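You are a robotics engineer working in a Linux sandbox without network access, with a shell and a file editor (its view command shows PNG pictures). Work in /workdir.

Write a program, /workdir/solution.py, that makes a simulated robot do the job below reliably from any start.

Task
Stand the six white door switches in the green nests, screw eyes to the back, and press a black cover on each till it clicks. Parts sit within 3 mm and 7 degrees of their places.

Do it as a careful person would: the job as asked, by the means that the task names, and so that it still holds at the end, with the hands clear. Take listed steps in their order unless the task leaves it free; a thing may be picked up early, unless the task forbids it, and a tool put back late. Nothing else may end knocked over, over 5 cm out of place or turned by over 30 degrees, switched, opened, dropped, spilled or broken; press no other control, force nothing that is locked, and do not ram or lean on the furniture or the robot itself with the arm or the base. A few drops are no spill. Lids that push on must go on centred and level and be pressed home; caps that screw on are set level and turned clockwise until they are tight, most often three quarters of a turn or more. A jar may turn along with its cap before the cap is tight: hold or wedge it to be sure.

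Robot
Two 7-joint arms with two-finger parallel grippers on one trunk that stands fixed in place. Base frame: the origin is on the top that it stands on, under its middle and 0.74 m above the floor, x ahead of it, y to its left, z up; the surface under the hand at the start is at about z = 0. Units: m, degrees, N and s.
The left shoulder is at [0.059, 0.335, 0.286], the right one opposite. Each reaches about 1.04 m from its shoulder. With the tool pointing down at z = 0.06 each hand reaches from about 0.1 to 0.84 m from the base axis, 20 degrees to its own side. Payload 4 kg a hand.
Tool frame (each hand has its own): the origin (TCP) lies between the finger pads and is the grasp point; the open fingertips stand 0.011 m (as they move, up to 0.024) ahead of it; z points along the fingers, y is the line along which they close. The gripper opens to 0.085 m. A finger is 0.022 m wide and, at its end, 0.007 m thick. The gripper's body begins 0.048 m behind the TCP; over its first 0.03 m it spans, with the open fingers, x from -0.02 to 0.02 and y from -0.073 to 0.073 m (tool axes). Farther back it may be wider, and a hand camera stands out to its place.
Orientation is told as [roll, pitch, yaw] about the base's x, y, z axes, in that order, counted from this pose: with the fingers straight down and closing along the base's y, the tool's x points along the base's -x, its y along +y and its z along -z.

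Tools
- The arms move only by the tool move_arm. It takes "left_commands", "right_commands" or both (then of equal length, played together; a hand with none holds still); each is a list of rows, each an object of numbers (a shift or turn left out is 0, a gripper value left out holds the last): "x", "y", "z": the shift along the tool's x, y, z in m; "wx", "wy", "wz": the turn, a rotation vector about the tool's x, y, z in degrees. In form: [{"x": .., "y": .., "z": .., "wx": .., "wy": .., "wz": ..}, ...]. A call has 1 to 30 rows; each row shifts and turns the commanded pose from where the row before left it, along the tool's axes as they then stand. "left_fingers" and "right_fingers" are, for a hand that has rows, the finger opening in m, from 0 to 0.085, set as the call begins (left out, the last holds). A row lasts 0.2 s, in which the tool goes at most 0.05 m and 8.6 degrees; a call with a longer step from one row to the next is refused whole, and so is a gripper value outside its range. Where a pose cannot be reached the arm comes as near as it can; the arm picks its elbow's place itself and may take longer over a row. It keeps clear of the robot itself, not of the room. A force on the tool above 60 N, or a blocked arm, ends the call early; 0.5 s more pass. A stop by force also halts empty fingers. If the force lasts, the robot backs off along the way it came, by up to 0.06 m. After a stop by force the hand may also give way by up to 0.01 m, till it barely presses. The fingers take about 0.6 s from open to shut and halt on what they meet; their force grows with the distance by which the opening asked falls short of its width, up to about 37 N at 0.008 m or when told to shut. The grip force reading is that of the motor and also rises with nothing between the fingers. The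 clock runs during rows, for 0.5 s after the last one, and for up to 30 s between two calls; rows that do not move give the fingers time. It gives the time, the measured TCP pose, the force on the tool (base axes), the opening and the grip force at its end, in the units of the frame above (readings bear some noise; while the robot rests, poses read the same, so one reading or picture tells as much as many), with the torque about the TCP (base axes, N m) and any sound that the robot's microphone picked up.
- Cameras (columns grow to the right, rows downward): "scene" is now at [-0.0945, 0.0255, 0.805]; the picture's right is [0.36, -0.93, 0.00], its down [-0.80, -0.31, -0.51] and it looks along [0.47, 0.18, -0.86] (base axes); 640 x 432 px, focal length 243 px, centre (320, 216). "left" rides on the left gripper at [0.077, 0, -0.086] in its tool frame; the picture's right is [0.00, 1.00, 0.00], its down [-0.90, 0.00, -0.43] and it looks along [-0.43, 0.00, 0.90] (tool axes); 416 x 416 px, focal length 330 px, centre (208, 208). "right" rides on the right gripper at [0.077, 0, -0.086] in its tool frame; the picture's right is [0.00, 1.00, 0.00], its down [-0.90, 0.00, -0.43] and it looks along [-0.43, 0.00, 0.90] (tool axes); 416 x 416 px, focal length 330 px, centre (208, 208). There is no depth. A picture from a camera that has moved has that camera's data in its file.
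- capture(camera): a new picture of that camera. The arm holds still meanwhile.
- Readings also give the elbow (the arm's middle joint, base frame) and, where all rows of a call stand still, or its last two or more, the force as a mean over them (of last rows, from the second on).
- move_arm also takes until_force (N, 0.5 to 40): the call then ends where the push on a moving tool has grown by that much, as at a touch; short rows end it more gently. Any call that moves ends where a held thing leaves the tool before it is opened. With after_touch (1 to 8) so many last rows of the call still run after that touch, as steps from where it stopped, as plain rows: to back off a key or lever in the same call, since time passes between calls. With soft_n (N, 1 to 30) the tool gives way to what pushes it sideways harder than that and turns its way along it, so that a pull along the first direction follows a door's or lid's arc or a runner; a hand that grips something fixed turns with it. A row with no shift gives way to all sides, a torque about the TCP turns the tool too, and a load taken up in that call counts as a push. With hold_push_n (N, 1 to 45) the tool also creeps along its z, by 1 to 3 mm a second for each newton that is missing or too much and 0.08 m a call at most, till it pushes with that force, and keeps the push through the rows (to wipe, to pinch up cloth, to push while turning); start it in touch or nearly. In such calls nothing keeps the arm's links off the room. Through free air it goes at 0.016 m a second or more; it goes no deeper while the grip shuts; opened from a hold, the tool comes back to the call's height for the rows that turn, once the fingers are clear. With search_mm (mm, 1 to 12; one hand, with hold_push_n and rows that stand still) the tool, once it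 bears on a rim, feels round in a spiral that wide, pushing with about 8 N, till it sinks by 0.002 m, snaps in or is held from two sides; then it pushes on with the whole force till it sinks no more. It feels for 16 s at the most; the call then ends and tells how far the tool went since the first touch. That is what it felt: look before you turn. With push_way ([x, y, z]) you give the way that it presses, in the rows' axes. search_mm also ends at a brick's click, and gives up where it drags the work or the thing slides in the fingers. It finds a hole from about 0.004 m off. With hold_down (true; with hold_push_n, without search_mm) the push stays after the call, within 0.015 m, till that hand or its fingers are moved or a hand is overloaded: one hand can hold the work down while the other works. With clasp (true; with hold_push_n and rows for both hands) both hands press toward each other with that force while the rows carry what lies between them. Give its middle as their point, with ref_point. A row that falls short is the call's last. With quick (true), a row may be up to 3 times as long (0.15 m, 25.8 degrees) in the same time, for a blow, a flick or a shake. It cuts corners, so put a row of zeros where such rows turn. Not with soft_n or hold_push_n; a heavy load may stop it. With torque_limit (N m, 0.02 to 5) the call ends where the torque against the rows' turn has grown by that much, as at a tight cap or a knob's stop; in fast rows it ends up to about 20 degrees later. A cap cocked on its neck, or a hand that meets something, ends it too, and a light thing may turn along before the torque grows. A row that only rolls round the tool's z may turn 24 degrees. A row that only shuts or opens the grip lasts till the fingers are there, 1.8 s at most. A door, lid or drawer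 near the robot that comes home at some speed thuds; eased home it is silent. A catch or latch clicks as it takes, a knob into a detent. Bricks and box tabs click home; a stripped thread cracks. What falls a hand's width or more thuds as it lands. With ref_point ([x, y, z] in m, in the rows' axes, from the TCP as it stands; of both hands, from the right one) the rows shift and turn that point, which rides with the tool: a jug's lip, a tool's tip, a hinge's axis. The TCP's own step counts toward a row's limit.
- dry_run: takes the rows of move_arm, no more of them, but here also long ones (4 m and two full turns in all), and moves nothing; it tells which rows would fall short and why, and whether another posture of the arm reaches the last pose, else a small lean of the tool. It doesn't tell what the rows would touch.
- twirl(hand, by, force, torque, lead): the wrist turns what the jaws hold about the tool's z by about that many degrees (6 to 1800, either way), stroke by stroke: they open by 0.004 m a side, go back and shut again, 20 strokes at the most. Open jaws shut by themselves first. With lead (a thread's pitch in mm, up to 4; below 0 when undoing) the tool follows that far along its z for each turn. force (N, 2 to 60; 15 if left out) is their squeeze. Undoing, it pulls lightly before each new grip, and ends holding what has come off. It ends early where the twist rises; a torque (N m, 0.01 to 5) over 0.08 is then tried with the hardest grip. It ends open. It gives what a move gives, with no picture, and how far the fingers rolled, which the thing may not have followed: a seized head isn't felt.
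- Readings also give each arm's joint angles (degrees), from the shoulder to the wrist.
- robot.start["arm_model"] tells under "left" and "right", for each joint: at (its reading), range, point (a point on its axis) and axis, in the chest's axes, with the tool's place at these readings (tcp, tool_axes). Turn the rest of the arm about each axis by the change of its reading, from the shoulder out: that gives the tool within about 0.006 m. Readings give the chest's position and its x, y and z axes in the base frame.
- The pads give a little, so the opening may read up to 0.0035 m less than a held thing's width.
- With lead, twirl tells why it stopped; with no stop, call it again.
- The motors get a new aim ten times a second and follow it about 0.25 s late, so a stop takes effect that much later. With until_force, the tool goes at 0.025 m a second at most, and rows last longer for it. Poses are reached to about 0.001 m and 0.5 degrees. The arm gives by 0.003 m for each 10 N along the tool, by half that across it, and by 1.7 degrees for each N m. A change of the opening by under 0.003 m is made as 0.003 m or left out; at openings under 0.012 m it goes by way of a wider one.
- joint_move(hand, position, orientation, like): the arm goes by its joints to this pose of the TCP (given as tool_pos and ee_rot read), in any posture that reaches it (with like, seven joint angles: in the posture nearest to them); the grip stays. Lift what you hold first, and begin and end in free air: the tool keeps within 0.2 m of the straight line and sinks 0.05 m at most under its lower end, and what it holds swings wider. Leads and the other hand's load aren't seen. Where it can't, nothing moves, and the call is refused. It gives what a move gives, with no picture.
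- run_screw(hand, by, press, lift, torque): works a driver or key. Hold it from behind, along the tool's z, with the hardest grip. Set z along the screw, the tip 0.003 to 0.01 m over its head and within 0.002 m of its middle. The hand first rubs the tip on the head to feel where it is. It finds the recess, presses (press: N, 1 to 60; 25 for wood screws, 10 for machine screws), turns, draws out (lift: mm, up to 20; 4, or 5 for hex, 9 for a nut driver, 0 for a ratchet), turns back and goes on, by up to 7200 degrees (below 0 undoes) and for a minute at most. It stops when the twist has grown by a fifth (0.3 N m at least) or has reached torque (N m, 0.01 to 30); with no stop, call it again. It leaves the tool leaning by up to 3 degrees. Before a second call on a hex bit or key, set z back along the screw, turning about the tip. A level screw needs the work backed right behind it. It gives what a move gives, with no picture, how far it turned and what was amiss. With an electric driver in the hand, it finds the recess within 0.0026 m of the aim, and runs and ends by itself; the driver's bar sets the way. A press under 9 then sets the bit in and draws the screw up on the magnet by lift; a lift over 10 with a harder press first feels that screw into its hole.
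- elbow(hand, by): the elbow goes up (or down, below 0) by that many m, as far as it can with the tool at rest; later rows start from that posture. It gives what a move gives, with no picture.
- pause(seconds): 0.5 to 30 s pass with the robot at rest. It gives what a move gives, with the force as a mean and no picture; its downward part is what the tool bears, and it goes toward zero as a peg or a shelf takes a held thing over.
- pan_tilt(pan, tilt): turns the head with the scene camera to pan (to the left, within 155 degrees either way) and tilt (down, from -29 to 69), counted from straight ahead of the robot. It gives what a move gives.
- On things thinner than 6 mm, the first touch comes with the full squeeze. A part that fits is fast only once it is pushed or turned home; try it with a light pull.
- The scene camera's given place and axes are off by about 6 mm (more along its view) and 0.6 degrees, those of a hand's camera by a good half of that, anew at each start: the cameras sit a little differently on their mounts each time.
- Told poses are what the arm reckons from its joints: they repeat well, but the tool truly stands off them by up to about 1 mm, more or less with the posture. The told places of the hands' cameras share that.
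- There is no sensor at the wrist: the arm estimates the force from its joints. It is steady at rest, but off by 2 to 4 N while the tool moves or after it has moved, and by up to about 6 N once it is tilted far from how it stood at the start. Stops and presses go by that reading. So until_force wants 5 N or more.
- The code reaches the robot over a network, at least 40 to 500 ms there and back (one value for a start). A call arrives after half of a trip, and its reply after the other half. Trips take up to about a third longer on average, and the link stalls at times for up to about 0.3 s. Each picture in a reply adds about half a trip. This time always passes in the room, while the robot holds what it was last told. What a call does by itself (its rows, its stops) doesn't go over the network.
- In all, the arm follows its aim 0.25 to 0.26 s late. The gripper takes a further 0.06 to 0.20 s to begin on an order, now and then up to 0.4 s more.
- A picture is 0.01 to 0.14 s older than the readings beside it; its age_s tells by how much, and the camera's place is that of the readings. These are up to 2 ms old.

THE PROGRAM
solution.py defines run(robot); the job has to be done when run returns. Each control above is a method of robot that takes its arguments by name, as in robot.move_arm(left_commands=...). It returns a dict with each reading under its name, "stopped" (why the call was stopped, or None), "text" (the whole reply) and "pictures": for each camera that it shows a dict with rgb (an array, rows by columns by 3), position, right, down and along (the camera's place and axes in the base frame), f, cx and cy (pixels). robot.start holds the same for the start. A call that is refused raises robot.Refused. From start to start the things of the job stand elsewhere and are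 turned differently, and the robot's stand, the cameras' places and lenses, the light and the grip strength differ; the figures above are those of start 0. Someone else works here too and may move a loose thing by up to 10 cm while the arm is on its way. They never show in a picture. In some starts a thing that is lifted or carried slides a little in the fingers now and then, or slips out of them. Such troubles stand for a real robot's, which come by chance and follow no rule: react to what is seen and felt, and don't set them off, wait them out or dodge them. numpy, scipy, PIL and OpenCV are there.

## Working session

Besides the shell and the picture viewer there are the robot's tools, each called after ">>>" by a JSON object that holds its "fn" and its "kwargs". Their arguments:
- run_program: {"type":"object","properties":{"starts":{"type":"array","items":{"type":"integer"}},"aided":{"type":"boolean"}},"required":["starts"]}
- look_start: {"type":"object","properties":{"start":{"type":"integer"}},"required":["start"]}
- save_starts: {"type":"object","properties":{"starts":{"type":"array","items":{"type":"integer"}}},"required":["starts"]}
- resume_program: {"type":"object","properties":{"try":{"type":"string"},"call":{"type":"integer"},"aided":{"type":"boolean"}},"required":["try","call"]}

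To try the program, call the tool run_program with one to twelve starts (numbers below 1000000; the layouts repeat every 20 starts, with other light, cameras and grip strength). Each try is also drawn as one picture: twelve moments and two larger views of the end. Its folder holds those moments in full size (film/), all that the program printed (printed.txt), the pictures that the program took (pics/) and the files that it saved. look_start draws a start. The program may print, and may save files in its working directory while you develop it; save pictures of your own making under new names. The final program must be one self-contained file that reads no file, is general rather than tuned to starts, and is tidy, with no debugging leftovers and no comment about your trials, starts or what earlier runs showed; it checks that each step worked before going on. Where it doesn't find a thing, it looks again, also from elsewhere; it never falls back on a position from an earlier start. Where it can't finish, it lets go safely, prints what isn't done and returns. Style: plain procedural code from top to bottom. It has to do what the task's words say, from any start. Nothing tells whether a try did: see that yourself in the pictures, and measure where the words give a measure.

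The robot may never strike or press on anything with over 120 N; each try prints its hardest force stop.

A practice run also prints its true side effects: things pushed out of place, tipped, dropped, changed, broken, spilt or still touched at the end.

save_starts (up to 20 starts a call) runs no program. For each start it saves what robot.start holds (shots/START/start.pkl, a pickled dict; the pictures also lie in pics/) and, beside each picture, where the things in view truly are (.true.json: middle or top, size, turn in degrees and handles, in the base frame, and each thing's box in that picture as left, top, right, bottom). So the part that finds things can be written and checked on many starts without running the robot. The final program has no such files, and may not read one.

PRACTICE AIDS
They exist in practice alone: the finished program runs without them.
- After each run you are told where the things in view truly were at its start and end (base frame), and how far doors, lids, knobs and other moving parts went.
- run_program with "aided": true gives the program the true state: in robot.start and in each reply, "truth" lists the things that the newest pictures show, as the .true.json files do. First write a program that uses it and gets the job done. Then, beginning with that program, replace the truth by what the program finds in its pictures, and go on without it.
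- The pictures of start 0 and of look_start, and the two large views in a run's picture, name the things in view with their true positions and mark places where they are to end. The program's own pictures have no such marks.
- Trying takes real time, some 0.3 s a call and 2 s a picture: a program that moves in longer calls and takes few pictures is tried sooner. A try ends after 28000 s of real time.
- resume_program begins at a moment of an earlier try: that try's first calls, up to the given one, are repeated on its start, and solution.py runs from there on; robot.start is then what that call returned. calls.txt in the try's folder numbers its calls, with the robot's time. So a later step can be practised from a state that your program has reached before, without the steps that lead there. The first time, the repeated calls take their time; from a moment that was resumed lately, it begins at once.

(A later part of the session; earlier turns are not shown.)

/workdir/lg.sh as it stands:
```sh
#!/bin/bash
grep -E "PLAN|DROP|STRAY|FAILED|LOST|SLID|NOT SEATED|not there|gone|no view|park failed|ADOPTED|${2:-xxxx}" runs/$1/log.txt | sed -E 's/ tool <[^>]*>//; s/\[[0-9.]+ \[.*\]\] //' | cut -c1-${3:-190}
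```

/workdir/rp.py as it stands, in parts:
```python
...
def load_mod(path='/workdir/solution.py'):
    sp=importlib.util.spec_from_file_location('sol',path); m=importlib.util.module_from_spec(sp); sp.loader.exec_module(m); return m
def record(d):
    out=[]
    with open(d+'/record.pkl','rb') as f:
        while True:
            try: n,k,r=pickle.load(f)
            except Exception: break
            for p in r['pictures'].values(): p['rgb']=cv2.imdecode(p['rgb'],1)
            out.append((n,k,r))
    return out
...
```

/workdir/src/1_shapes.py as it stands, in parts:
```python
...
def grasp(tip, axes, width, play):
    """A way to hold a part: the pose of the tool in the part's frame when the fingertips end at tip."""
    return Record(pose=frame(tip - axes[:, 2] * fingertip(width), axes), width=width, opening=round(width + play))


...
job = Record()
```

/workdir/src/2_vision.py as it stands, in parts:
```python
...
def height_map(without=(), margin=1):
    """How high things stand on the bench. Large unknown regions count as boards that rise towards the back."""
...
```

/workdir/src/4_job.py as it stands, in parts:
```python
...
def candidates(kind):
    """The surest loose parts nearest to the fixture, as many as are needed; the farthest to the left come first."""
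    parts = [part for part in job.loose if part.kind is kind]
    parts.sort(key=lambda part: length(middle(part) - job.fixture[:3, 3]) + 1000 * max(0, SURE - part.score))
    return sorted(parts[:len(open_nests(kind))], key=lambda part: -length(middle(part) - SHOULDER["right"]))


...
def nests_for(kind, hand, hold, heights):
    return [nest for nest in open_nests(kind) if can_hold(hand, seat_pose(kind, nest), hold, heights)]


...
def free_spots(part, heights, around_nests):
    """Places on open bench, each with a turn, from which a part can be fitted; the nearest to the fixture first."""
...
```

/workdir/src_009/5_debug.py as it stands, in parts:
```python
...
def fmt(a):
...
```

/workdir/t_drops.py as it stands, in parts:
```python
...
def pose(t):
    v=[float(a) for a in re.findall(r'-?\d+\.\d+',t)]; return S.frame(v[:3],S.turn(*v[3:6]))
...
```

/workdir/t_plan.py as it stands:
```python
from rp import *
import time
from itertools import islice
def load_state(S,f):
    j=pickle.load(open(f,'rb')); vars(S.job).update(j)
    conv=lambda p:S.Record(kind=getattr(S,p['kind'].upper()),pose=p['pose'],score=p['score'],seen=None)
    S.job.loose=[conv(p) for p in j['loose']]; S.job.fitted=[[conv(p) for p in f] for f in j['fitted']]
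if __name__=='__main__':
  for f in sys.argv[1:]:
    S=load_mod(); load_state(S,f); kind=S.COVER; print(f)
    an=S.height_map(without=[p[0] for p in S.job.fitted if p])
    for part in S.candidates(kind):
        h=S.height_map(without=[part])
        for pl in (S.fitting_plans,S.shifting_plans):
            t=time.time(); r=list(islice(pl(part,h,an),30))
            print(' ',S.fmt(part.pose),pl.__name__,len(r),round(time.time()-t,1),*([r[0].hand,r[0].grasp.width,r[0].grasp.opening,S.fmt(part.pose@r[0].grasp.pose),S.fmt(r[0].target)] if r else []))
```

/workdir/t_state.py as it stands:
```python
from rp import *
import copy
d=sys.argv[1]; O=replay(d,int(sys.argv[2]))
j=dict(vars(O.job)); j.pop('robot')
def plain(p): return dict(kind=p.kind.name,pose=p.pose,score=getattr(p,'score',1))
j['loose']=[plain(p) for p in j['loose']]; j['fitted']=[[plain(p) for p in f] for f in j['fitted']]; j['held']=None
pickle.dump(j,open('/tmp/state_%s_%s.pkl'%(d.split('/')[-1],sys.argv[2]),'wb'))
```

```bash
cd /workdir && ./lg.sh 011_start123 | cut -c1-150; echo; ./lg.sh 011_start136 | cut -c1-150
```

```text
 25   98/ 23 PLAN switch left nest 0 part <336.8 -57.8 3.3|-0.4 43.6 -19.9> to <297.9 132.9 54.5|180.0 15.0 -179.9> 17.6 33
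 36  120/ 25 DROP switch fixture <334.9 50.5 56.7|-0.2 0.2 -29.2>
 38  124/ 25 DELIVERY FAILED
 38  124/ 25 LOST False <329.8 53.4 101.2|179.8 15.1 150.5>
 48  139/ 28 PLAN switch left nest 0 part <336.2 -128.3 3.2|0.3 43.1 6.4> to <298.4 134.1 55.2|-180.0 15.1 -179.9> 17.6 33
 67  171/ 30 PLAN switch left nest 1 part <257.0 -57.2 3.4|-0.7 43.2 -20.4> to <298.1 80.0 54.8|179.9 15.1 -180.0> 17.6 33
 85  204/ 33 PLAN switch left nest 2 part <176.5 -65.1 2.9|0.5 43.3 14.1> to <298.2 26.0 54.9|180.0 15.1 -179.9> 17.6 33
103  231/ 35 PLAN switch left nest 4 part <256.2 -124.9 3.2|0.2 43.0 -3.9> to <224.2 80.2 54.4|179.9 15.1 -179.9> 17.6 33
121  259/ 37 PLAN switch left nest 5 part <176.4 -126.0 3.4|0.0 42.9 0.6> to <223.9 25.8 54.7|180.0 15.2 -179.9> 17.6 33
130  271/ 38 DROP switch bench <363.5 -84.1 73.1|-29.5 28.7 -7.8>
132  274/ 38 DELIVERY FAILED
132  274/ 38 LOST False <380.0 -64.4 109.6|-153.5 -15.4 179.7>
142  290/ 41 PLAN switch left nest None part <349.2 66.4 10.8|-94.7 0.1 -90.5> to <154.0 88.3 27.1|180.0 -0.3 -90.0> 43.8 59
146  297/ 42 not there
151  306/ 43 PLAN switch left nest None part <349.5 66.9 10.9|-94.7 -0.2 -90.4> to <154.0 88.3 27.1|180.0 -0.3 -90.0> 43.8 59
155  311/ 44 not there
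163  330/ 47 PLAN switch right nest None part <349.4 66.7 10.9|-94.8 -0.1 -90.4> to <154.0 88.3 27.1|180.0 -0.2 -90.0> 43.8 59
171  343/ 49 PLAN switch right nest None part <349.4 66.7 10.9|-94.8 -0.1 -90.4> to <154.0 88.3 27.1|180.0 -0.2 -90.0> 43.8 59
175  353/ 50 not there
180  362/ 52 PLAN switch right nest None part <349.4 66.3 10.9|-94.7 -0.1 -90.9> to <154.0 81.3 27.1|180.0 0.3 90.0> 43.8 59
200  401/ 56 PLAN switch right nest None part <362.9 -63.3 10.7|-93.5 -0.5 -44.8> to <154.0 -1.4 27.1|180.0 1.5 90.0> 43.8 59
218  440/ 60 PLAN switch right nest None part <144.4 64.0 10.9|-94.9 -0.6 -0.1> to <153.9 148.2 27.1|180.0 0.1 90.0> 43.8 59
236  479/ 64 PLAN switch right nest None part <144.5 123.3 11.0|-94.8 -0.2 -0.6> to <154.0 88.2 27.1|180.0 0.2 90.0> 43.8 59
254  515/ 68 PLAN switch right nest None part <145.3 62.7 11.0|-94.9 -0.3 -0.2> to <153.9 148.2 27.1|180.0 0.1 90.0> 43.8 59
272  552/ 72 PLAN switch right nest None part <144.8 122.9 11.0|-94.9 -0.2 -0.4> to <154.0 88.2 27.1|180.0 0.1 90.0> 43.8 59
276  558/ 73 not there
281  567/ 75 PLAN switch right nest None part <144.7 122.8 11.0|-94.8 -0.2 -0.9> to <154.0 88.2 27.1|180.0 0.2 90.0> 43.8 59
299  601/ 79 PLAN switch right nest None part <145.1 62.8 10.9|-94.7 -0.1 0.1> to <153.9 148.3 27.1|180.0 0.3 90.0> 43.8 59
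317  633/ 83 PLAN switch right nest None part <145.6 122.2 11.0|-94.7 -0.2 0.0> to <154.0 88.3 27.1|180.0 0.3 90.0> 43.8 59
321  639/ 84 not there
329  652/ 87 PLAN switch right nest None part <144.0 121.7 11.0|-94.8 -0.3 -1.4> to <145.3 68.3 30.3|180.0 0.2 90.0> 23 38
350  688/ 92 PLAN switch left nest None part <144.6 62.7 10.7|-94.4 -0.0 -0.4> to <274.1 -61.6 27.1|180.0 0.6 90.0> 43.8 59
368  717/ 96 PLAN switch left nest None part <144.9 -25.7 10.7|-94.6 -0.0 -1.9> to <154.0 88.3 27.1|180.0 0.4 90.0> 43.8 59
386  746/ 99 PLAN switch left nest None part <145.5 62.5 10.9|-94.8 -0.1 -0.1> to <154.0 28.3 27.1|180.0 0.2 90.0> 43.8 59
404  777/104 PLAN switch left nest None part <144.7 2.0 10.9|-94.6 -0.2 -0.2> to <154.0 88.3 27.1|180.0 0.4 90.0> 43.8 59
422  805/107 PLAN switch left nest None part <144.9 62.8 11.0|-94.6 -0.1 -0.3> to <154.0 28.3 27.1|180.0 0.4 90.0> 43.8 59
440  830/110 PLAN switch left nest None part <145.3 2.1 11.0|-94.6 -0.2 -0.4> to <154.0 88.3 27.1|180.0 0.4 90.0> 43.8 59
458  855/113 PLAN switch left nest None part <145.8 63.3 11.0|-94.8 -0.1 -0.3> to <154.0 28.2 27.1|180.0 0.2 90.0> 43.8 59
476  884/116 PLAN switch left nest None part <145.0 2.5 10.9|-94.7 -0.2 -0.5> to <154.0 88.3 27.1|180.0 0.3 90.0> 43.8 59
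494  909/120 PLAN switch left nest None part <145.4 62.9 10.9|-94.7 -0.1 0.0> to <154.0 28.3 27.1|180.0 0.3 90.0> 43.8 59
512  938/124 PLAN switch left nest None part <145.6 2.5 10.9|-94.7 -0.2 -0.0> to <154.0 88.3 27.1|180.0 0.3 90.0> 43.8 59
532  971/126 PLAN cover right nest 0 part <235.4 302.9 -0.5|0.2 -0.4 1.6> to <310.2 134.3 59.6|180.0 0.2 -180.0> 22.4 37
557 1019/130 PLAN cover right nest 1 part <330.7 257.6 -0.2|-0.2 -0.0 -168.6> to <309.4 80.3 59.7|-180.0 0.2 -179.9> 22.4 37
568 1045/131   in hand [0.55 (-0.1 -0.1 -0.5 0 -0.3 -0.1)] [0.66 (1.1 0 -2 0 -0.8 0)] SLID
582 1071/134 PLAN cover right nest 2 part <171.4 294.1 0.3|0.2 -0.3 91.2> to <306.8 26.1 61.1|-180.0 10.2 -180.0> 22.4 37
605 1129/139 NO PLAN [<218.3 209.2 -1.7|-1.5 1.0 -22.9>]
640 1224/161 NO PLAN [<222.9 211.0 -1.7|-2.0 0.4 -22.9>]
682 1315/175 PLAN switch right nest None part <144.6 64.2 10.8|-94.4 0.2 -0.5> to <154.0 28.0 27.1|180.0 0.6 90.0> 43.8 59
686 1322/176 not there
691 1330/178 PLAN switch right nest None part <143.8 63.6 11.1|-94.9 -0.1 -1.0> to <154.0 27.9 27.1|180.0 0.1 90.0> 43.8 59
695 1335/179 not there
705 1351/181 PLAN switch left nest None part <143.1 63.1 11.1|-94.8 -0.1 -0.4> to <154.0 27.9 27.1|180.0 0.2 90.0> 43.8 59
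723 1376/182   gone cover <221.6 209.4 -1.7|-1.4 0.3 -22.7>
724 1380/184 PLAN switch left nest None part <145.8 2.0 10.9|-94.7 -0.1 -0.0> to <153.9 87.9 27.1|180.0 0.3 90.0> 43.8 59
742 1406/188 PLAN switch left nest None part <145.1 61.8 10.9|-94.8 -0.2 0.1> to <154.0 27.9 27.1|180.0 0.2 90.0> 43.8 59
760 1433/193 PLAN switch left nest None part <145.1 1.6 10.9|-94.6 -0.2 -0.1> to <153.9 87.9 27.1|180.0 0.4 90.0> 43.8 59
778 1455/196 PLAN switch left nest None part <145.6 62.7 11.0|-94.8 -0.1 0.0> to <154.0 27.9 27.1|180.0 0.2 90.0> 43.8 59
796 1479/199 PLAN switch left nest None part <145.2 3.4 10.9|-94.5 -0.1 -0.7> to <153.9 88.0 27.1|180.0 0.5 90.0> 43.8 59
814 1503/202 PLAN switch left nest None part <145.5 61.9 10.9|-94.8 -0.3 -0.0> to <154.0 27.9 27.1|180.0 0.2 90.0> 43.8 59
832 1528/206 PLAN switch left nest None part <145.5 2.8 10.9|-94.6 -0.1 -0.1> to <153.9 88.0 27.1|180.0 0.4 90.0> 43.8 59
850 1554/209 PLAN switch left nest None part <145.5 62.9 11.0|-94.7 -0.1 0.0> to <154.0 27.9 27.1|180.0 0.3 90.0> 43.8 59
868 1582/214 PLAN switch left nest None part <145.5 1.7 10.9|-94.6 -0.2 -0.2> to <153.9 87.9 27.1|180.0 0.4 90.0> 43.8 59
872 1587/216 not there
877 1597/218 PLAN switch left nest None part <145.5 1.5 11.0|-94.8 -0.2 -0.3> to <153.9 87.9 27.1|180.0 0.2 90.0> 43.8 59
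895 1623/221 PLAN switch left nest None part <145.5 63.4 11.0|-94.8 -0.1 -0.2> to <154.0 27.9 27.1|180.0 0.2 90.0> 43.8 59
913 1649/224 PLAN switch left nest None part <144.7 2.4 10.9|-94.5 -0.1 -0.4> to <153.9 88.0 27.1|180.0 0.5 90.0> 43.8 59
931 1675/228 PLAN switch left nest None part <144.8 62.5 11.0|-94.8 -0.2 -0.2> to <154.0 27.9 27.1|180.0 0.2 90.0> 43.8 59
949 1704/232 PLAN switch left nest None part <145.2 1.8 11.0|-94.7 -0.2 0.2> to <153.9 87.9 27.1|180.0 0.3 90.0> 43.8 59
967 1732/236 PLAN switch left nest None part <145.5 62.2 10.9|-94.6 -0.1 0.0> to <154.0 27.9 27.1|180.0 0.4 90.0> 43.8 59
985 1761/240 PLAN switch left nest None part <145.3 1.2 10.9|-94.6 -0.1 -0.1> to <153.9 87.9 27.1|180.0 0.4 90.0> 43.8 59
1003 1786/243 PLAN switch left nest None part <145.3 62.8 11.0|-94.9 -0.2 -0.5> to <154.0 27.9 27.1|180.0 0.1 90.0> 43.8 59
1021 1808/247 PLAN switch left nest None part <145.0 2.6 10.8|-94.5 -0.2 -0.0> to <153.9 88.0 27.1|180.0 0.5 90.0> 43.8 59
1039 1828/250 PLAN switch left nest None part <145.2 62.5 11.0|-94.7 -0.1 -0.5> to <154.0 27.9 27.1|180.0 0.3 90.0> 43.8 59
1043 1832/251 not there
1049 1844/253 PLAN switch right nest None part <144.4 62.0 11.0|-94.7 -0.1 -0.4> to <154.0 27.9 27.1|180.0 -0.3 -90.0> 43.8 59
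1054 1854/256 not there
1061 1865/257 PLAN switch left nest None part <143.4 62.3 10.9|-94.7 -0.2 -0.5> to <154.0 27.9 27.1|180.0 -0.3 -90.0> 43.8 59
1064 1871/259 not there
1069 1879/261 PLAN switch left nest None part <144.8 62.5 11.0|-94.7 -0.1 -0.8> to <154.0 27.9 27.1|180.0 -0.3 -90.0> 43.8 59
1073 1885/263 not there
1081 1898/264 PLAN switch right nest None part <144.9 62.6 10.9|-94.7 -0.1 -0.6> to <154.0 27.9 27.1|180.0 -0.3 -90.0> 43.8 59
1085 1905/266 not there
1092 1917/268 PLAN switch left nest None part <143.5 62.4 11.0|-94.8 -0.2 -0.5> to <145.3 7.9 30.3|180.0 -0.2 -90.0> 23 38
1096 1924/270 not there
1101 1935/272 PLAN switch left nest None part <144.6 62.5 11.0|-94.8 -0.1 -0.8> to <145.3 7.9 30.3|180.0 -0.2 -90.0> 23 38
1105 1943/273 not there
1113 1959/275 PLAN switch right nest None part <144.7 62.5 11.0|-94.8 -0.1 -0.8> to <145.3 7.9 30.3|180.0 0.2 90.0> 23 38
1131 1986/279 PLAN switch right nest None part <145.6 2.9 10.8|-94.5 -0.1 -1.3> to <145.2 75.0 30.3|180.0 0.5 90.0> 23 38
1148 2014/283 NO PLAN [<223.7 211.3 -1.7|-1.8 0.8 -22.2>]
1186 2116/305 PLAN cover right nest 4 part <223.1 210.9 -0.4|-0.1 -0.4 -22.7> to <236.2 79.8 59.0|179.9 0.3 -179.9> 22.4 37

 28  123/ 29 PLAN switch left nest 0 part <385.8 -54.9 3.2|-0.1 43.2 -19.9> to <346.9 136.6 55.3|180.0 15.0 -179.9> 17.6 33
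 51  175/ 35 PLAN switch left nest 1 part <385.1 -125.5 3.2|-0.2 43.4 5.9> to <348.4 81.6 55.3|179.8 15.2 -179.9> 17.6 33
 60  193/ 37 DROP switch fixture <275.6 112.9 64.9|0.0 -0.1 1.1>
 62  197/ 37 DELIVERY FAILED
 62  197/ 37 LOST False <269.9 112.6 109.8|-180.0 15.1 -178.9>
 72  212/ 38 PLAN switch left nest 1 part <306.3 -55.8 3.4|-0.6 43.7 -20.2> to <348.0 80.3 55.9|179.8 15.2 180.0> 17.6 33
 91  249/ 42 PLAN switch left nest 2 part <305.5 -124.1 3.7|0.0 43.8 -4.2> to <348.4 27.2 55.5|179.9 15.2 -179.9> 17.6 33
102  267/ 43   in hand [0.59 (0.8 0.1 0.8 -0.1 -0 0.1)] [0.76 (-0.1 0.1 2.5 -0.1 0.6 0.1)] SLID
109  279/ 44 PLAN switch left nest 4 part <226.0 -63.8 3.4|-0.2 43.7 13.5> to <274.3 81.6 55.4|179.9 15.2 -179.9> 17.6 33
118  295/ 44 DROP switch fixture <351.7 63.6 66.3|-0.2 -0.3 8.3>
120  299/ 44 DELIVERY FAILED
120  299/ 44 LOST False <346.4 62.9 110.2|-179.9 15.3 -171.6>
133  320/ 47 PLAN switch left nest 4 part <224.9 -124.5 3.6|-0.2 42.9 0.2> to <273.8 80.4 55.7|179.9 15.2 180.0> 17.6 33
152  359/ 49 PLAN switch left nest None part <411.9 59.0 10.9|-94.7 -0.0 -128.4> to <203.5 66.6 27.1|180.0 0.3 90.0> 43.8 59
156  369/ 51 not there
161  379/ 53 PLAN switch left nest None part <411.7 58.4 10.7|-94.4 0.1 -131.2> to <203.5 66.7 27.0|180.0 0.6 90.0> 43.8 51
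165  387/ 54 not there
170  398/ 56 PLAN switch left nest None part <411.8 58.5 10.7|-94.4 -0.0 -131.0> to <203.5 66.7 27.0|180.0 0.6 90.0> 43.8 51
174  405/ 57 not there
179  416/ 59 PLAN switch left nest None part <412.1 58.5 10.8|-94.5 -0.1 -131.0> to <203.5 66.7 27.0|180.0 0.5 90.0> 43.8 59
183  425/ 61 not there
190  442/ 62 PLAN switch right nest None part <412.0 58.7 10.7|-94.3 -0.0 -131.1> to <203.5 66.7 27.0|180.0 0.7 90.0> 43.8 51
198  458/ 65 PLAN switch right nest None part <412.0 58.7 10.7|-94.3 -0.0 -131.1> to <203.5 66.7 27.0|180.0 0.7 90.0> 43.8 51
202  465/ 66 not there
207  476/ 68 PLAN switch right nest None part <411.9 59.5 10.7|-94.3 -0.0 -131.0> to <203.5 66.7 27.0|180.0 -0.7 -90.0> 43.8 51
211  486/ 70 not there
216  501/ 72 PLAN switch right nest None part <413.7 58.3 10.9|-94.8 0.1 -130.9> to <203.5 66.6 29.1|180.0 0.2 90.0> 43.8 59
220  512/ 73 not there
225  521/ 75 PLAN switch right nest None part <412.3 59.2 10.8|-94.6 -0.2 -130.9> to <203.5 66.6 27.0|180.0 0.4 90.0> 43.8 59
229  529/ 76 not there
234  540/ 78 PLAN switch right nest None part <412.0 59.4 10.6|-94.2 0.1 -131.1> to <203.5 66.7 27.0|180.0 -0.8 -90.0> 43.8 51
238  552/ 80 not there
243  562/ 82 PLAN switch right nest None part <413.8 58.6 10.9|-94.7 0.2 -131.2> to <203.5 66.6 29.1|180.0 -0.3 -90.0> 43.8 59
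247  569/ 84 not there
252  579/ 85 PLAN switch right nest None part <413.7 58.5 10.9|-94.7 0.1 -131.0> to <203.5 66.6 29.1|180.0 -0.3 -90.0> 43.8 59
256  586/ 87 not there
261  597/ 88 PLAN switch right nest None part <413.6 58.6 10.7|-94.4 0.2 -131.3> to <194.8 46.8 32.3|180.0 0.6 90.0> 23 30
279  636/ 92 PLAN switch right nest None part <195.5 34.2 10.7|-94.2 0.0 0.1> to <215.7 -16.2 31.9|171.9 51.9 -51.4> 43.8 59
299  672/ 93 PLAN switch right nest 3 part <192.8 -6.4 3.0|0.9 42.3 45.3> to <273.9 135.6 55.4|179.9 15.3 -179.9> 17.6 33
319  708/ 96 PLAN switch right nest None part <265.5 -239.6 35.4|179.6 20.3 -5.0> to <208.5 36.1 26.7|180.0 43.4 -45.0> 23 38
324  721/ 97 not there
346  783/120   STRAY (332 -311 20) <326.1 -320.3 26.1|140.5 -1.8 99.7>]
347  795/121 PLAN switch right nest None part <326.1 -320.3 26.1|140.5 -1.8 99.7> to <201.0 55.9 28.6|180.0 -45.5 -45.0> 43.8 59
355  811/123 GRASP FAILED
378  868/144   STRAY (329 -313 20) <319.4 -309.3 25.8|-143.1 1.1 -76.0>]
387  909/160   STRAY (389 -290 20) <407.9 -293.6 8.6|123.1 75.0 -65.7>]
404  974/178   STRAY (313 -421 20) <315.9 -402.9 30.6|115.6 -7.3 -89.3>]
404  974/178 NO PLAN []
455 1122/214   STRAY (312 112 20) <299.2 111.9 15.2|1.3 42.4 -0.6>]
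456 1138/216 PLAN switch left nest None part <299.2 111.9 15.2|1.3 42.4 -0.6> to <208.0 50.8 43.6|180.0 0.6 0.0> 17.6 33
476 1174/217 PLAN switch left nest 5 part <181.9 51.3 3.2|-0.0 42.7 -0.2> to <273.9 26.9 55.8|179.9 15.1 -179.9> 17.6 33
496 1215/220 PLAN cover left nest 0 part <355.6 348.8 0.3|0.4 -0.1 177.5> to <360.1 135.2 60.3|179.9 0.2 -179.9> 22.4 37
506 1239/221 DROP cover bench <188.3 -18.6 100.3|12.7 -0.2 -0.3>
508 1242/221 DELIVERY FAILED
508 1242/221 LOST False <185.8 -23.8 124.7|167.3 0.2 179.8>
521 1265/223 PLAN cover right nest 0 part <307.2 293.6 0.5|-0.1 -0.9 23.1> to <359.6 134.2 60.6|179.9 0.2 -180.0> 22.4 37
554 1324/226 PLAN cover right nest 1 part <359.0 238.3 1.0|0.0 0.1 168.2> to <359.6 80.5 58.8|179.9 0.3 179.9> 22.4 37
579 1381/228 PLAN cover right nest 2 part <133.5 220.3 0.2|0.3 -0.2 -163.2> to <359.7 26.8 59.3|179.9 0.3 180.0> 22.4 37
602 1424/231 PLAN cover right nest 3 part <173.8 129.4 1.8|-0.4 0.5 89.7> to <285.4 135.0 59.1|179.8 0.4 180.0> 22.4 37
628 1477/233 PLAN cover right nest 4 part <85.6 96.8 0.8|-0.4 0.7 -25.5> to <285.0 80.8 59.1|179.9 0.3 180.0> 22.4 37
637 1492/233 DROP cover fixture <342.0 124.0 71.4|0.3 -0.5 2.8>
639 1494/233 DELIVERY FAILED
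639 1494/233 LOST False <338.5 124.0 97.3|179.7 0.5 -177.1>
666 1555/260   STRAY (337 99 20) <330.7 105.7 32.0|138.9 -21.4 36.7>]
667 1576/264 PLAN cover right nest None part <187.1 7.4 15.1|-178.9 18.1 -23.4> to <197.0 80.7 32.7|180.0 -0.1 180.0> 22.4 37
686 1624/270 PLAN cover right nest None part <193.6 81.2 15.1|-179.9 18.3 -178.0> to <196.7 41.9 32.9|180.0 53.7 90.0> 22.4 37
704 1666/277 PLAN cover right nest 4 part <197.9 38.1 0.0|-0.0 -0.1 -89.7> to <285.7 80.7 59.4|-179.9 0.2 180.0> 22.4 37
725 1712/285 NO PLAN [<330.7 105.7 32.0|138.9 -21.4 36.7>]
763 1797/296 NO PLAN [<330.7 105.7 32.0|138.9 -21.4 36.7>]
799 1865/309 NO PLAN [<330.7 105.7 32.0|138.9 -21.4 36.7>]
832 1928/317 NO PLAN [<330.7 105.7 32.0|138.9 -21.4 36.7>]
```

```bash
cd /workdir && (OMP_NUM_THREADS=1 python3 t_state.py runs/011_start120 391 & OMP_NUM_THREADS=1 python3 t_state.py runs/011_start123 235; wait); sed -i "s/score=p\['score'\],seen=None/score=p['score'],seen=None,stray=False/" t_plan.py; cat > t_x.py <<'E'
from t_plan import *
S=load_mod(); load_state(S,'/tmp/state_011_start120_391.pkl'); kind=S.COVER
an=S.height_map(without=[p[0] for p in S.job.fitted if p])
print(S.fmt([S.job.aim[h] for h in S.SIDE]),S.job.parked,S.job.reading['right_joint angles'],S.job.reading['left_joint angles'])
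for part in S.candidates(kind):
    h=S.height_map(without=[part])
    for pl in (S.fitting_plans,S.shifting_plans):
        t=time.time(); r=list(islice(pl(part,h,an),30))
        print(' ',S.fmt(part.pose),pl.__name__,len(r),round(time.time()-t,1),*([r[0].hand,r[0].grasp.width,r[0].grasp.opening,S.fmt(part.pose@r[0].grasp.pose),S.fmt(r[0].target)] if r else []))
    print(len(S.free_spots(part,h,an)))
print([(hd,i,S.nests_for(kind,hd,g,an)) for hd in S.SIDE for i,g in enumerate(kind.fitting)])
cv2.imwrite('v/a.png',cv2.resize(np.rot90(np.clip(an[250:800,150:480]*4,0,255).astype(np.uint8))[:,::-1],None,fx=2,fy=2,interpolation=cv2.INTER_NEAREST))
E
OMP_NUM_THREADS=1 python3 t_x.py
```

```text
replay ended 236 dry_run
replay ended 392 dry_run
[<351.0 574.2 340.0|180.0 -0.1 39.9> <206.4 138.3 169.5|179.9 -24.9 150.0>] {'left'} [79.2, 35.5, 34.4, 95.3, 132.2, -68.5, -55.2] [-37.7, 9.3, 3.0, 90.2, -0.6, 80.4, 1.3]
  <221.3 390.3 -0.3|0.2 0.5 145.1> fitting_plans 0 0.0
  <221.3 390.3 -0.3|0.2 0.5 145.1> shifting_plans 0 1.7
304
  <149.6 306.2 0.4|0.0 -0.3 70.8> fitting_plans 0 0.0
  <149.6 306.2 0.4|0.0 -0.3 70.8> shifting_plans 0 1.7
300
  <196.2 224.3 14.9|179.1 18.3 10.7> fitting_plans 0 0.0
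  <196.2 224.3 14.9|179.1 18.3 10.7> shifting_plans 30 0.6 right 22.4 37 <182.7 221.8 29.3|178.6 -50.0 12.1> <193.2 130.4 22.9|0.0 58.0 0.0>
305
[('left', 0, [3, 4, 5]), ('left', 1, [4, 5]), ('left', 2, [3, 4, 5]), ('left', 3, [3, 4, 5]), ('left', 4, [4, 5]), ('left', 5, [3, 4, 5]), ('left', 6, [3, 4, 5]), ('left', 7, [4, 5]), ('left', 8, [3, 4, 5]), ('left', 9, [3, 4, 5]), ('left', 10, [4, 5]), ('left', 11, [3, 4, 5]), ('right', 0, [3, 4, 5]), ('right', 1, [3, 4, 5]), ('right', 2, [3, 4, 5]), ('right', 3, [3, 4, 5]), ('right', 4, [3, 4, 5]), ('right', 5, [3, 4, 5]), ('right', 6, [3, 4, 5]), ('right', 7, [3, 4, 5]), ('right', 8, [3, 4, 5]), ('right', 9, [3, 4, 5]), ('right', 10, [3, 4, 5]), ('right', 11, [3, 4, 5])]
```

View /workdir/v/a.png

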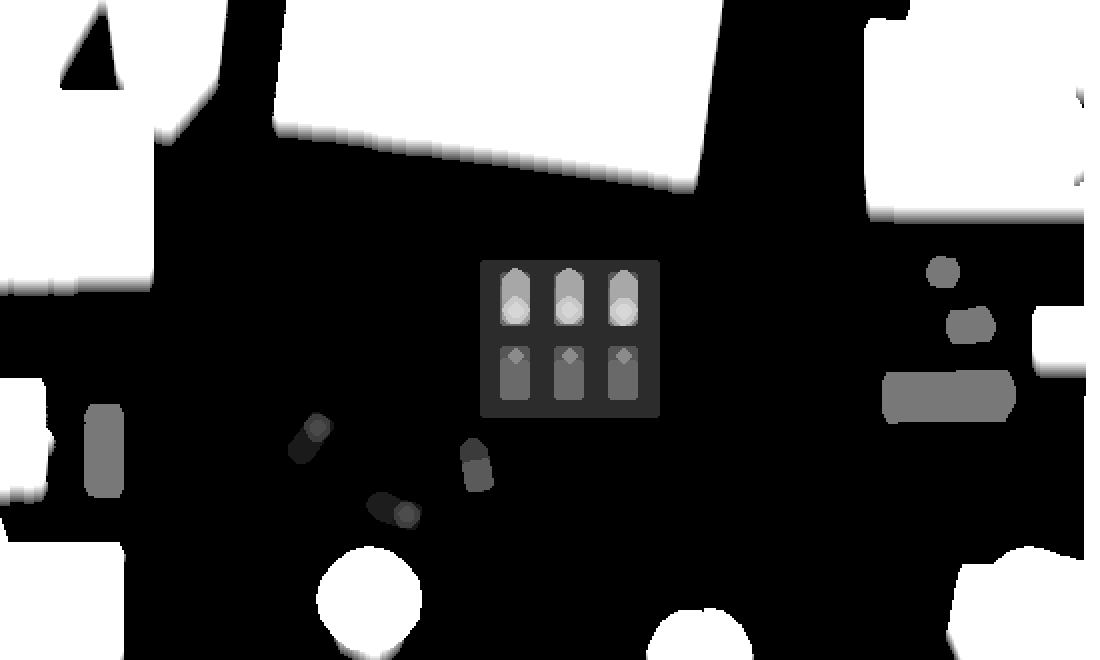

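```bash
cd /workdir && awk '$1>=143 && $1<=156' runs/011_start123/log.txt | cut -c1-200;  awk '$1>=120 && $1<=133 || $1>=152 && $1<=157 || $1>=319 && $1<=346' runs/011_start136/log.txt | grep -v level| cut -c1-200; grep -hE "see switch .*<2[0-9.]+ -2[0-9.]+" runs/011_start136/log.txt; cat > shw.py <<'E'
from rp import *
ims=[]
for a in sys.argv[1:]:
    d,ns=a.split(':'); rec=record('runs/'+d)
    for n in ns.split(','):
        im=(255*(list(rec[int(n)][2]['pictures'].values())[0]['rgb'][...,::-1]/255.)**.8).astype(np.uint8).copy(); cv2.putText(im,d[-3:]+' '+n,(3,15),0,.5,(0,255,255),1); ims.append(im)
ims+=[0*ims[0]]*(-len(ims)%3)
cv2.imwrite('v/a.png',np.vstack([np.hstack(ims[i:i+3]) for i in range(0,len(ims),3)]))
E
python3 shw.py 011_start123:146,276 011_start136:156,202,324,132
```

```text
146  297/ 42   unknown switch 0.39 [0.56 [0.58 0.94 0.04]] <350.0 66.0 10.9|-95.0 -0.5 -89.7>
146  297/ 42 not there
150  303/ 42   see switch 0.66 [0.54 [0.82 0.98 0.02]] <363.2 -62.2 10.7|-94.0 -0.1 -44.7>
150  303/ 43   see switch 0.69 [0.66 [0.88 0.99 0.03]] <349.5 66.9 10.9|-94.7 -0.2 -90.4>
151  306/ 43 PLAN switch left nest None part <349.5 66.9 10.9|-94.7 -0.2 -90.4> tool <374.4 58.1 25.3|-179.8 0.0 179.6> to <154.0 88.3 27.1|180.0 -0.3 -90.0> 43.8 59
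155  311/ 44   unknown switch 0.31 [0.44 [0.53 0.93 0.04]] <349.9 65.9 10.9|-95.0 0.2 -90.2>
155  311/ 44 not there
120  299/ 44 DELIVERY FAILED
120  299/ 44 LOST False <346.4 62.9 110.2|-179.9 15.3 -171.6>
126  307/ 45   refit fixture 0.88 <316.5 80.5 1.4|0.1 -0.2 0.0>
129  312/ 45   see cover 0.77 [0.78 [0.74 1.0 0.0]] <173.2 129.5 0.9|0.1 -0.5 89.5>
129  313/ 46   see switch 0.47 [0.55 [0.66 0.95 0.0]] <413.7 57.6 10.8|-94.7 0.0 -129.5>
132  318/ 46   see cover 0.77 [0.77 [0.86 0.97 0.0]] <307.0 294.4 0.1|0.2 -0.5 23.5>
132  318/ 46   see cover 0.75 [0.8 [0.87 0.94 0.0]] <355.4 349.4 0.1|0.1 -0.3 178.3>
132  319/ 46   see cover 0.78 [0.78 [0.91 0.93 0.0]] <357.5 240.9 0.1|0.1 -0.3 168.4>
132  319/ 46   see cover 0.79 [0.78 [0.9 0.96 0.0]] <133.6 220.5 0.5|0.5 -0.4 -163.1>
132  319/ 46   see switch 0.84 [0.81 [0.89 1.0 0.0]] <224.9 -124.5 3.6|-0.2 42.9 0.2>
132  319/ 46   see cover 0.82 [0.81 [0.92 0.99 0.0]] <171.8 131.6 0.9|0.1 -0.3 89.7>
132  319/ 46   see switch 0.62 [0.66 [0.79 0.99 0.03]] <411.9 59.0 10.9|-94.7 -0.0 -128.4>
133  320/ 47 PLAN switch left nest 4 part <224.9 -124.5 3.6|-0.2 42.9 0.2> tool <250.9 -124.3 40.1|-179.8 -27.9 -179.7> to <273.8 80.4 55.7|179.9 15.2 180.0> 17.6 33
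152  359/ 49 PLAN switch left nest None part <411.9 59.0 10.9|-94.7 -0.0 -128.4> tool <431.5 32.4 25.2|180.0 0.0 -38.4> to <203.5 66.6 27.1|180.0 0.3 90.0> 43.8 59
156  369/ 51   unknown switch 0.35 [0.63 [0.6 0.83 0.1]] <413.3 58.7 10.9|-94.2 0.1 -130.8>
156  369/ 51 not there
319  708/ 96 PLAN switch right nest None part <265.5 -239.6 35.4|179.6 20.3 -5.0> tool <267.8 -226.1 38.4|153.6 -38.9 -77.6> to <208.5 36.1 26.7|180.0 43.4 -45.0> 23 38
324  721/ 97   unknown switch 0.18 [0.36 [0.46 0.88 0.25]] <346.0 -315.1 11.0|95.2 0.2 -81.3>
324  721/ 97 not there
328  728/ 98   unknown switch 0.26 [0.52 [0.53 0.98 0.3]] <329.4 -319.1 35.5|-179.9 20.3 -78.8>
328  728/ 99   unknown switch 0.25 [0.4 [0.64 0.63 0.01]] <400.6 -305.1 14.9|174.0 -86.0 142.2>
331  736/ 99   unknown switch 0.29 [0.49 [0.64 0.64 0.0]] <401.5 -291.4 14.9|-172.3 -86.1 163.8>
331  736/100   unknown switch 0.28 [0.4 [0.62 0.94 0.24]] <329.4 -316.4 35.5|179.6 19.8 127.3>
331  737/100   unknown switch 0.0 [0.38] <-12.7 -35.3 35.4|180.0 19.9 -26.4>
334  744/101   unknown switch 0.24 [0.38 [0.54 0.87 0.2]] <335.4 -324.3 11.0|-95.1 -0.0 6.3>
334  745/102   unknown switch 0.24 [0.43 [0.61 0.62 0.01]] <365.9 -288.3 3.0|0.7 43.1 -2.8>
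337  749/102   refit fixture 0.0 <316.4 80.9 0.5|0.1 -0.2 -0.0>
340  752/102   refit fixture 0.0 <316.4 80.9 0.5|0.1 -0.2 -0.0>
343  758/102   refit fixture 0.0 <316.4 80.9 0.5|0.1 -0.2 -0.0>
346  763/102   refit fixture 0.0 <316.4 80.9 0.5|0.1 -0.2 -0.0>
346  783/120   STRAY (332 -311 20) [0.28 [0.4 [0.65 0.89 0.16] [0.52 0.87 0.15] [0.64 0.9 0.22]] <326.1 -320.3 26.1|140.5 -1.8 99.7>]
346  783/120   see switch 1.0 [0.4 [0.65 0.89 0.16] [0.52 0.87 0.15] [0.64 0.9 0.22]] <326.1 -320.3 26.1|140.5 -1.8 99.7>
 27  106/ 28   see switch 0.57 [0.5 [0.84 0.95 0.0]] <265.5 -239.6 35.4|179.6 20.3 -5.0>
```

View /workdir/v/a.png

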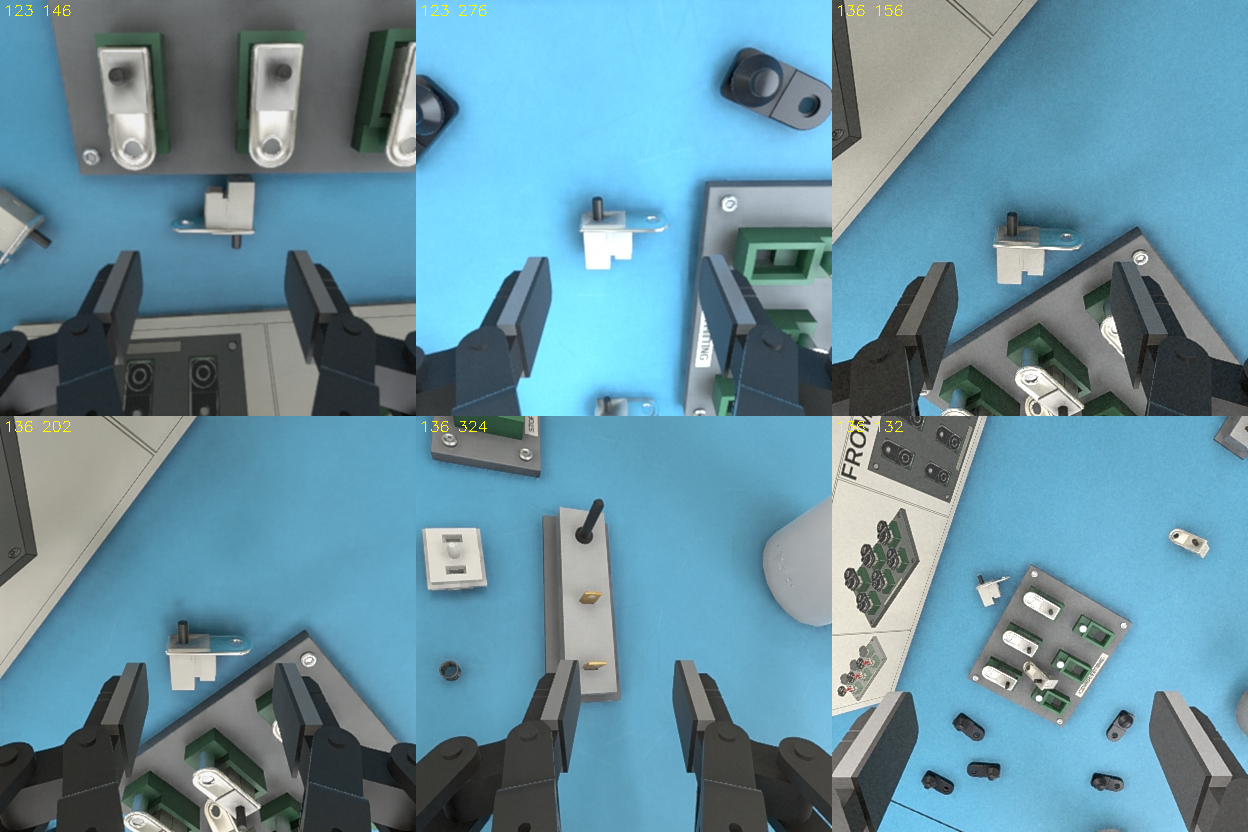

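```bash
cd /workdir && sed -i 's/s\/\\\[\[0-9.\]+ \\\[.\*\\\]\\\] \/\//s\/ \\[[0-9. ]+\\]\/\/g; s\/ \\[\\[0-9]\/\//' lg.sh; cat > lg.sh <<'E'
#!/bin/bash
grep -E "PLAN|DROP|STRAY|GRASP FAILED|NEST LOST|SLID|NOT SEATED|not there|gone|no view|park failed|ADOPTED|${2:-xxxx}" runs/$1/log.txt | grep -vE "PLAN \w+ \w+ nest [0-9]" | sed -E 's/ tool <[^>]*>//; s/ \[[0-9.]+ [0-9.]+ [0-9.]+\]//g; s/\.[0-9]([ |>])/\1/g; s/^ *([0-9]+) +[0-9]+\/ *[0-9]+/\1/; s/nest None part //' | cut -c1-${3:-150}
E
./lg.sh 011_start126 | head -50; echo; ./lg.sh 011_start128 | head -70; echo; ./lg.sh 011_start133; grep -c "dry run" runs/011*/log.txt
```

```text
86 DROP switch fixture <363 134 53|0 -0 14>
129 DROP switch fixture <338 212 52|-0 -0 -52>
158   STRAY (320 237 20) [0.53 [0.7] <318 222 13|0 42 85>]
159 PLAN switch right <318 222 13|0 42 85> to <194 172 50|-162 0 0> 17 33
214 PLAN switch right <452 135 10|94 0 -116> to <203 171 27|180 -0 90> 43 59
219 not there
224 PLAN switch right <454 134 10|94 -0 -117> to <203 172 27|180 -0 90> 43 59
228 not there
235 PLAN switch left <454 134 10|94 -0 -116> to <309 338 27|-180 -0 -90> 43 59
239 not there
244 PLAN switch left <455 135 10|94 -0 -116> to <309 338 27|-180 -0 -90> 43 59
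248 not there
255 PLAN switch right <455 135 10|94 0 -116> to <203 171 27|180 0 -90> 43 59
281 PLAN switch right <194 197 11|94 0 -0> to <368 11 31|-171 52 -83> 43 59
334 GRASP FAILED
353 DROP cover bench <167 48 100|10 0 23>
509 PLAN cover right <144 242 -0|0 0 155> to <197 180 28|180 0 -0> 22 37
588 PLAN cover right <195 180 0|0 -0 -179> to <197 120 28|180 -0 -0> 22 37
697 PLAN cover right <191 19 15|179 18 32> to <196 180 32|180 -0 -0> 22 37
747 PLAN cover right <200 180 15|179 18 -0> to <181 105 32|180 54 -45> 22 37
814 DROP cover bench <449 -20 105|-2 36 68>
859 PLAN cover right <417 -108 14|179 18 -110> to <180 164 33|180 -15 45> 22 37
909 PLAN cover right <199 182 15|-179 18 44> to <196 120 32|180 -0 -0> 22 37
959 PLAN cover right <200 119 15|-179 17 -0> to <247 30 32|180 54 -0> 22 37
1060 NO PLAN [<154 355 -0|-0 -0 56> <226 305 -0|-0 -0 -145>]
1151 NO PLAN [<154 355 -0|-0 -0 56> <226 304 -0|-0 -1 -145>]
1244 NO PLAN [<154 355 -0|-0 -1 56> <226 304 -0|0 -1 -144>]
1339 NO PLAN [<154 355 -0|-0 -1 56> <226 304 -0|0 -0 -144>]

46 DROP switch fixture <359 189 62|-0 -0 5>
75   STRAY (298 306 20) [0.09 [0.23] <322 310 20|-178 67 5>]
140 DROP switch fixture <381 213 66|0 0 15>
169   STRAY (410 148 20) [0.49 [0.67] <403 135 11|80 -25 166>]
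178   STRAY (301 309 20) [0.09 [0.21] <321 309 38|175 70 -5>]
179 PLAN switch right <403 135 11|80 -25 166> to <182 145 31|162 -43 -0> 23 38
216   STRAY (22 33 20) [0.13 [0.22] <28 22 22|169 -26 135>]
256 PLAN switch left <178 139 11|94 0 75> to <203 337 30|-171 52 96> 43 59
322   STRAY (338 310 20) [0.13 [0.2] <336 310 30|-172 60 7>]
342 NO PLAN [<345 -316 3|0 42 94>]
410   STRAY (387 -140 20) [0.21 [0.36] <405 -141 -1|7 -64 -11>]
419   STRAY (333 -165 20) [0.28 [0.52] <338 -167 32|-153 3 98>]
420 PLAN switch left <338 -167 32|-153 3 98> to <323 78 25|180 -58 90> 43 59
428 GRASP FAILED
451   STRAY (333 -160 20) [0 [0.49] <326 -166 27|143 -4 98>]
454 PLAN switch left <326 -166 27|143 -4 98> to <292 76 28|-180 -48 -135> 43 59
462 GRASP FAILED
485   STRAY (332 -156 20) [0 [0.54] <337 -159 28|-153 -5 98>]
486 PLAN switch left <337 -159 28|-153 -5 98> to <203 134 27|180 -58 90> 43 59
494 GRASP FAILED
517   STRAY (332 -150 20) [0.33 [0.48] <339 -153 25|-144 -4 99>]
518 PLAN switch left <339 -153 25|-144 -4 99> to <203 137 29|180 -49 90> 43 59
526 GRASP FAILED
549   STRAY (332 -145 20) [0 [0.51] <327 -151 27|147 -4 100>]
556 PLAN switch right <327 -151 27|147 -4 100> to <193 146 28|180 -52 -0> 43 59
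562 GRASP FAILED
585   STRAY (331 -145 20) [0.28 [0.48] <340 -146 27|-143 3 102>]
591 PLAN switch left <340 -146 27|-143 3 102> to <203 138 28|180 -48 90> 43 59
601 GRASP FAILED
624   STRAY (331 -140 20) [0.28 [0.53] <327 -146 28|150 -4 103>]
626 PLAN switch left <327 -146 28|150 -4 103> to <310 76 27|180 -55 90> 43 59
634 GRASP FAILED
657   STRAY (329 -136 20) [0.27 [0.42] <337 -137 24|-142 1 105>]
658 PLAN switch left <337 -137 24|-142 1 105> to <222 140 29|180 37 0> 13 21
664 GRASP FAILED
687   STRAY (386 -139 20) [0.19 [0.38] <400 -132 -9|17 -54 -2>]
695 PLAN switch right <397 -143 14|-178 -86 158> to <316 33 38|-180 56 -90> 17 33
700 not there
722   STRAY (386 -139 20) [0 [0.37] <404 -142 1|14 -75 -22>]
722 NO PLAN [<345 -316 3|0 42 94>]
789   STRAY (350 -218 20) [0.17 [0.49] <336 -218 17|-145 13 -104>]
798   STRAY (386 -414 20) [0.11 [0.26] <369 -410 7|169 83 140>]
807   STRAY (334 -452 20) [0.21 [0.37] <338 -442 -3|-8 -82 77>]
809 PLAN switch right <391 -124 15|-178 -85 -111> to <196 147 34|180 -0 90> 17 33
813 not there
835   STRAY (387 -139 20) [0.17 [0.38] <367 -136 10|-145 -88 -43>]
902 DROP cover bench <312 435 105|17 -21 26>
954 PLAN cover left <387 419 15|179 18 150> to <317 80 32|180 -0 180> 22 37
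975 PLAN cover left <313 81 15|179 18 180> to <316 379 32|180 -0 45> 22 37
1000 PLAN cover right <318 382 15|-180 17 45> to <197 206 33|-180 54 -90> 22 37
1042 NO PLAN [<127 404 0|0 -0 14>]
1095 NO PLAN [<128 405 1|0 -0 14>]
1135 PLAN switch left <399 -141 14|-179 -86 169> to <196 213 38|-180 56 -90> 17 33
1140 not there
1162   STRAY (387 -140 20) [0.21 [0.37] <405 -142 2|10 -64 -19>]
1163 PLAN switch left <550 650 3|-0 43 107> to <178 121 30|-178 14 -127> 13 29
1170 not there
1187 PLAN switch left <237 678 10|94 -0 177> to <203 124 27|180 -0 90> 43 51
1192 not there
1216   STRAY (210 693 20) [0 [0.35] <203 684 25|145 -23 -179>]
1216 NO PLAN [<345 -316 3|0 42 94>]
1268   STRAY (313 152 20) [0.12 [0.37] <326 149 8|176 63 -2>]
1291   STRAY (318 -282 20) [0.08 [0.32] <309 -293 48|158 -0 -90>]
1300   STRAY (350 -218 20) [0.17 [0.41] <366 -220 22|107 27 -85>]
1309   STRAY (386 -414 20) [0.12 [0.27] <368 -408 4|112 79 84>]
1318   STRAY (334 -452 20) [0 [0.34] <336 -470 -5|20 -60 -101>]
1324 PLAN switch left <392 -124 15|178 -85 -108> to <308 80 34|180 -0 180> 17 33
1329 not there
1351   STRAY (387 -139 20) [0.19 [0.34] <369 -137 14|114 -83 58>]
1351 NO PLAN [<345 -316 3|0 42 94>]

73 DROP switch bench <416 -26 78|-8 32 61>
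161 DROP switch fixture <254 174 61|0 -0 -53>
173 PLAN switch right <216 216 10|-94 -0 142> to <204 47 27|180 0 90> 43 59
191 PLAN switch right <197 21 11|-95 -0 0> to <177 181 32|171 52 173> 43 59
265   in hand [0.61 (-0 -0 -0 -0 -0 -0.4)] [0.71 (1 -0 -2 -0 0 -0)] SLID
287 DROP cover bench <342 309 68|-29 5 -11>
340 DROP cover bench <194 333 82|16 14 10>
375 PLAN cover right <407 225 0|0 -0 100> to <199 130 24|180 0 90> 49 64
415 PLAN cover right <214 303 15|179 18 49> to <175 130 32|180 54 180> 22 37
runs/011_start120/log.txt:228
runs/011_start123/log.txt:0
runs/011_start126/log.txt:633
runs/011_start128/log.txt:150
runs/011_start133/log.txt:0
runs/011_start136/log.txt:0
```

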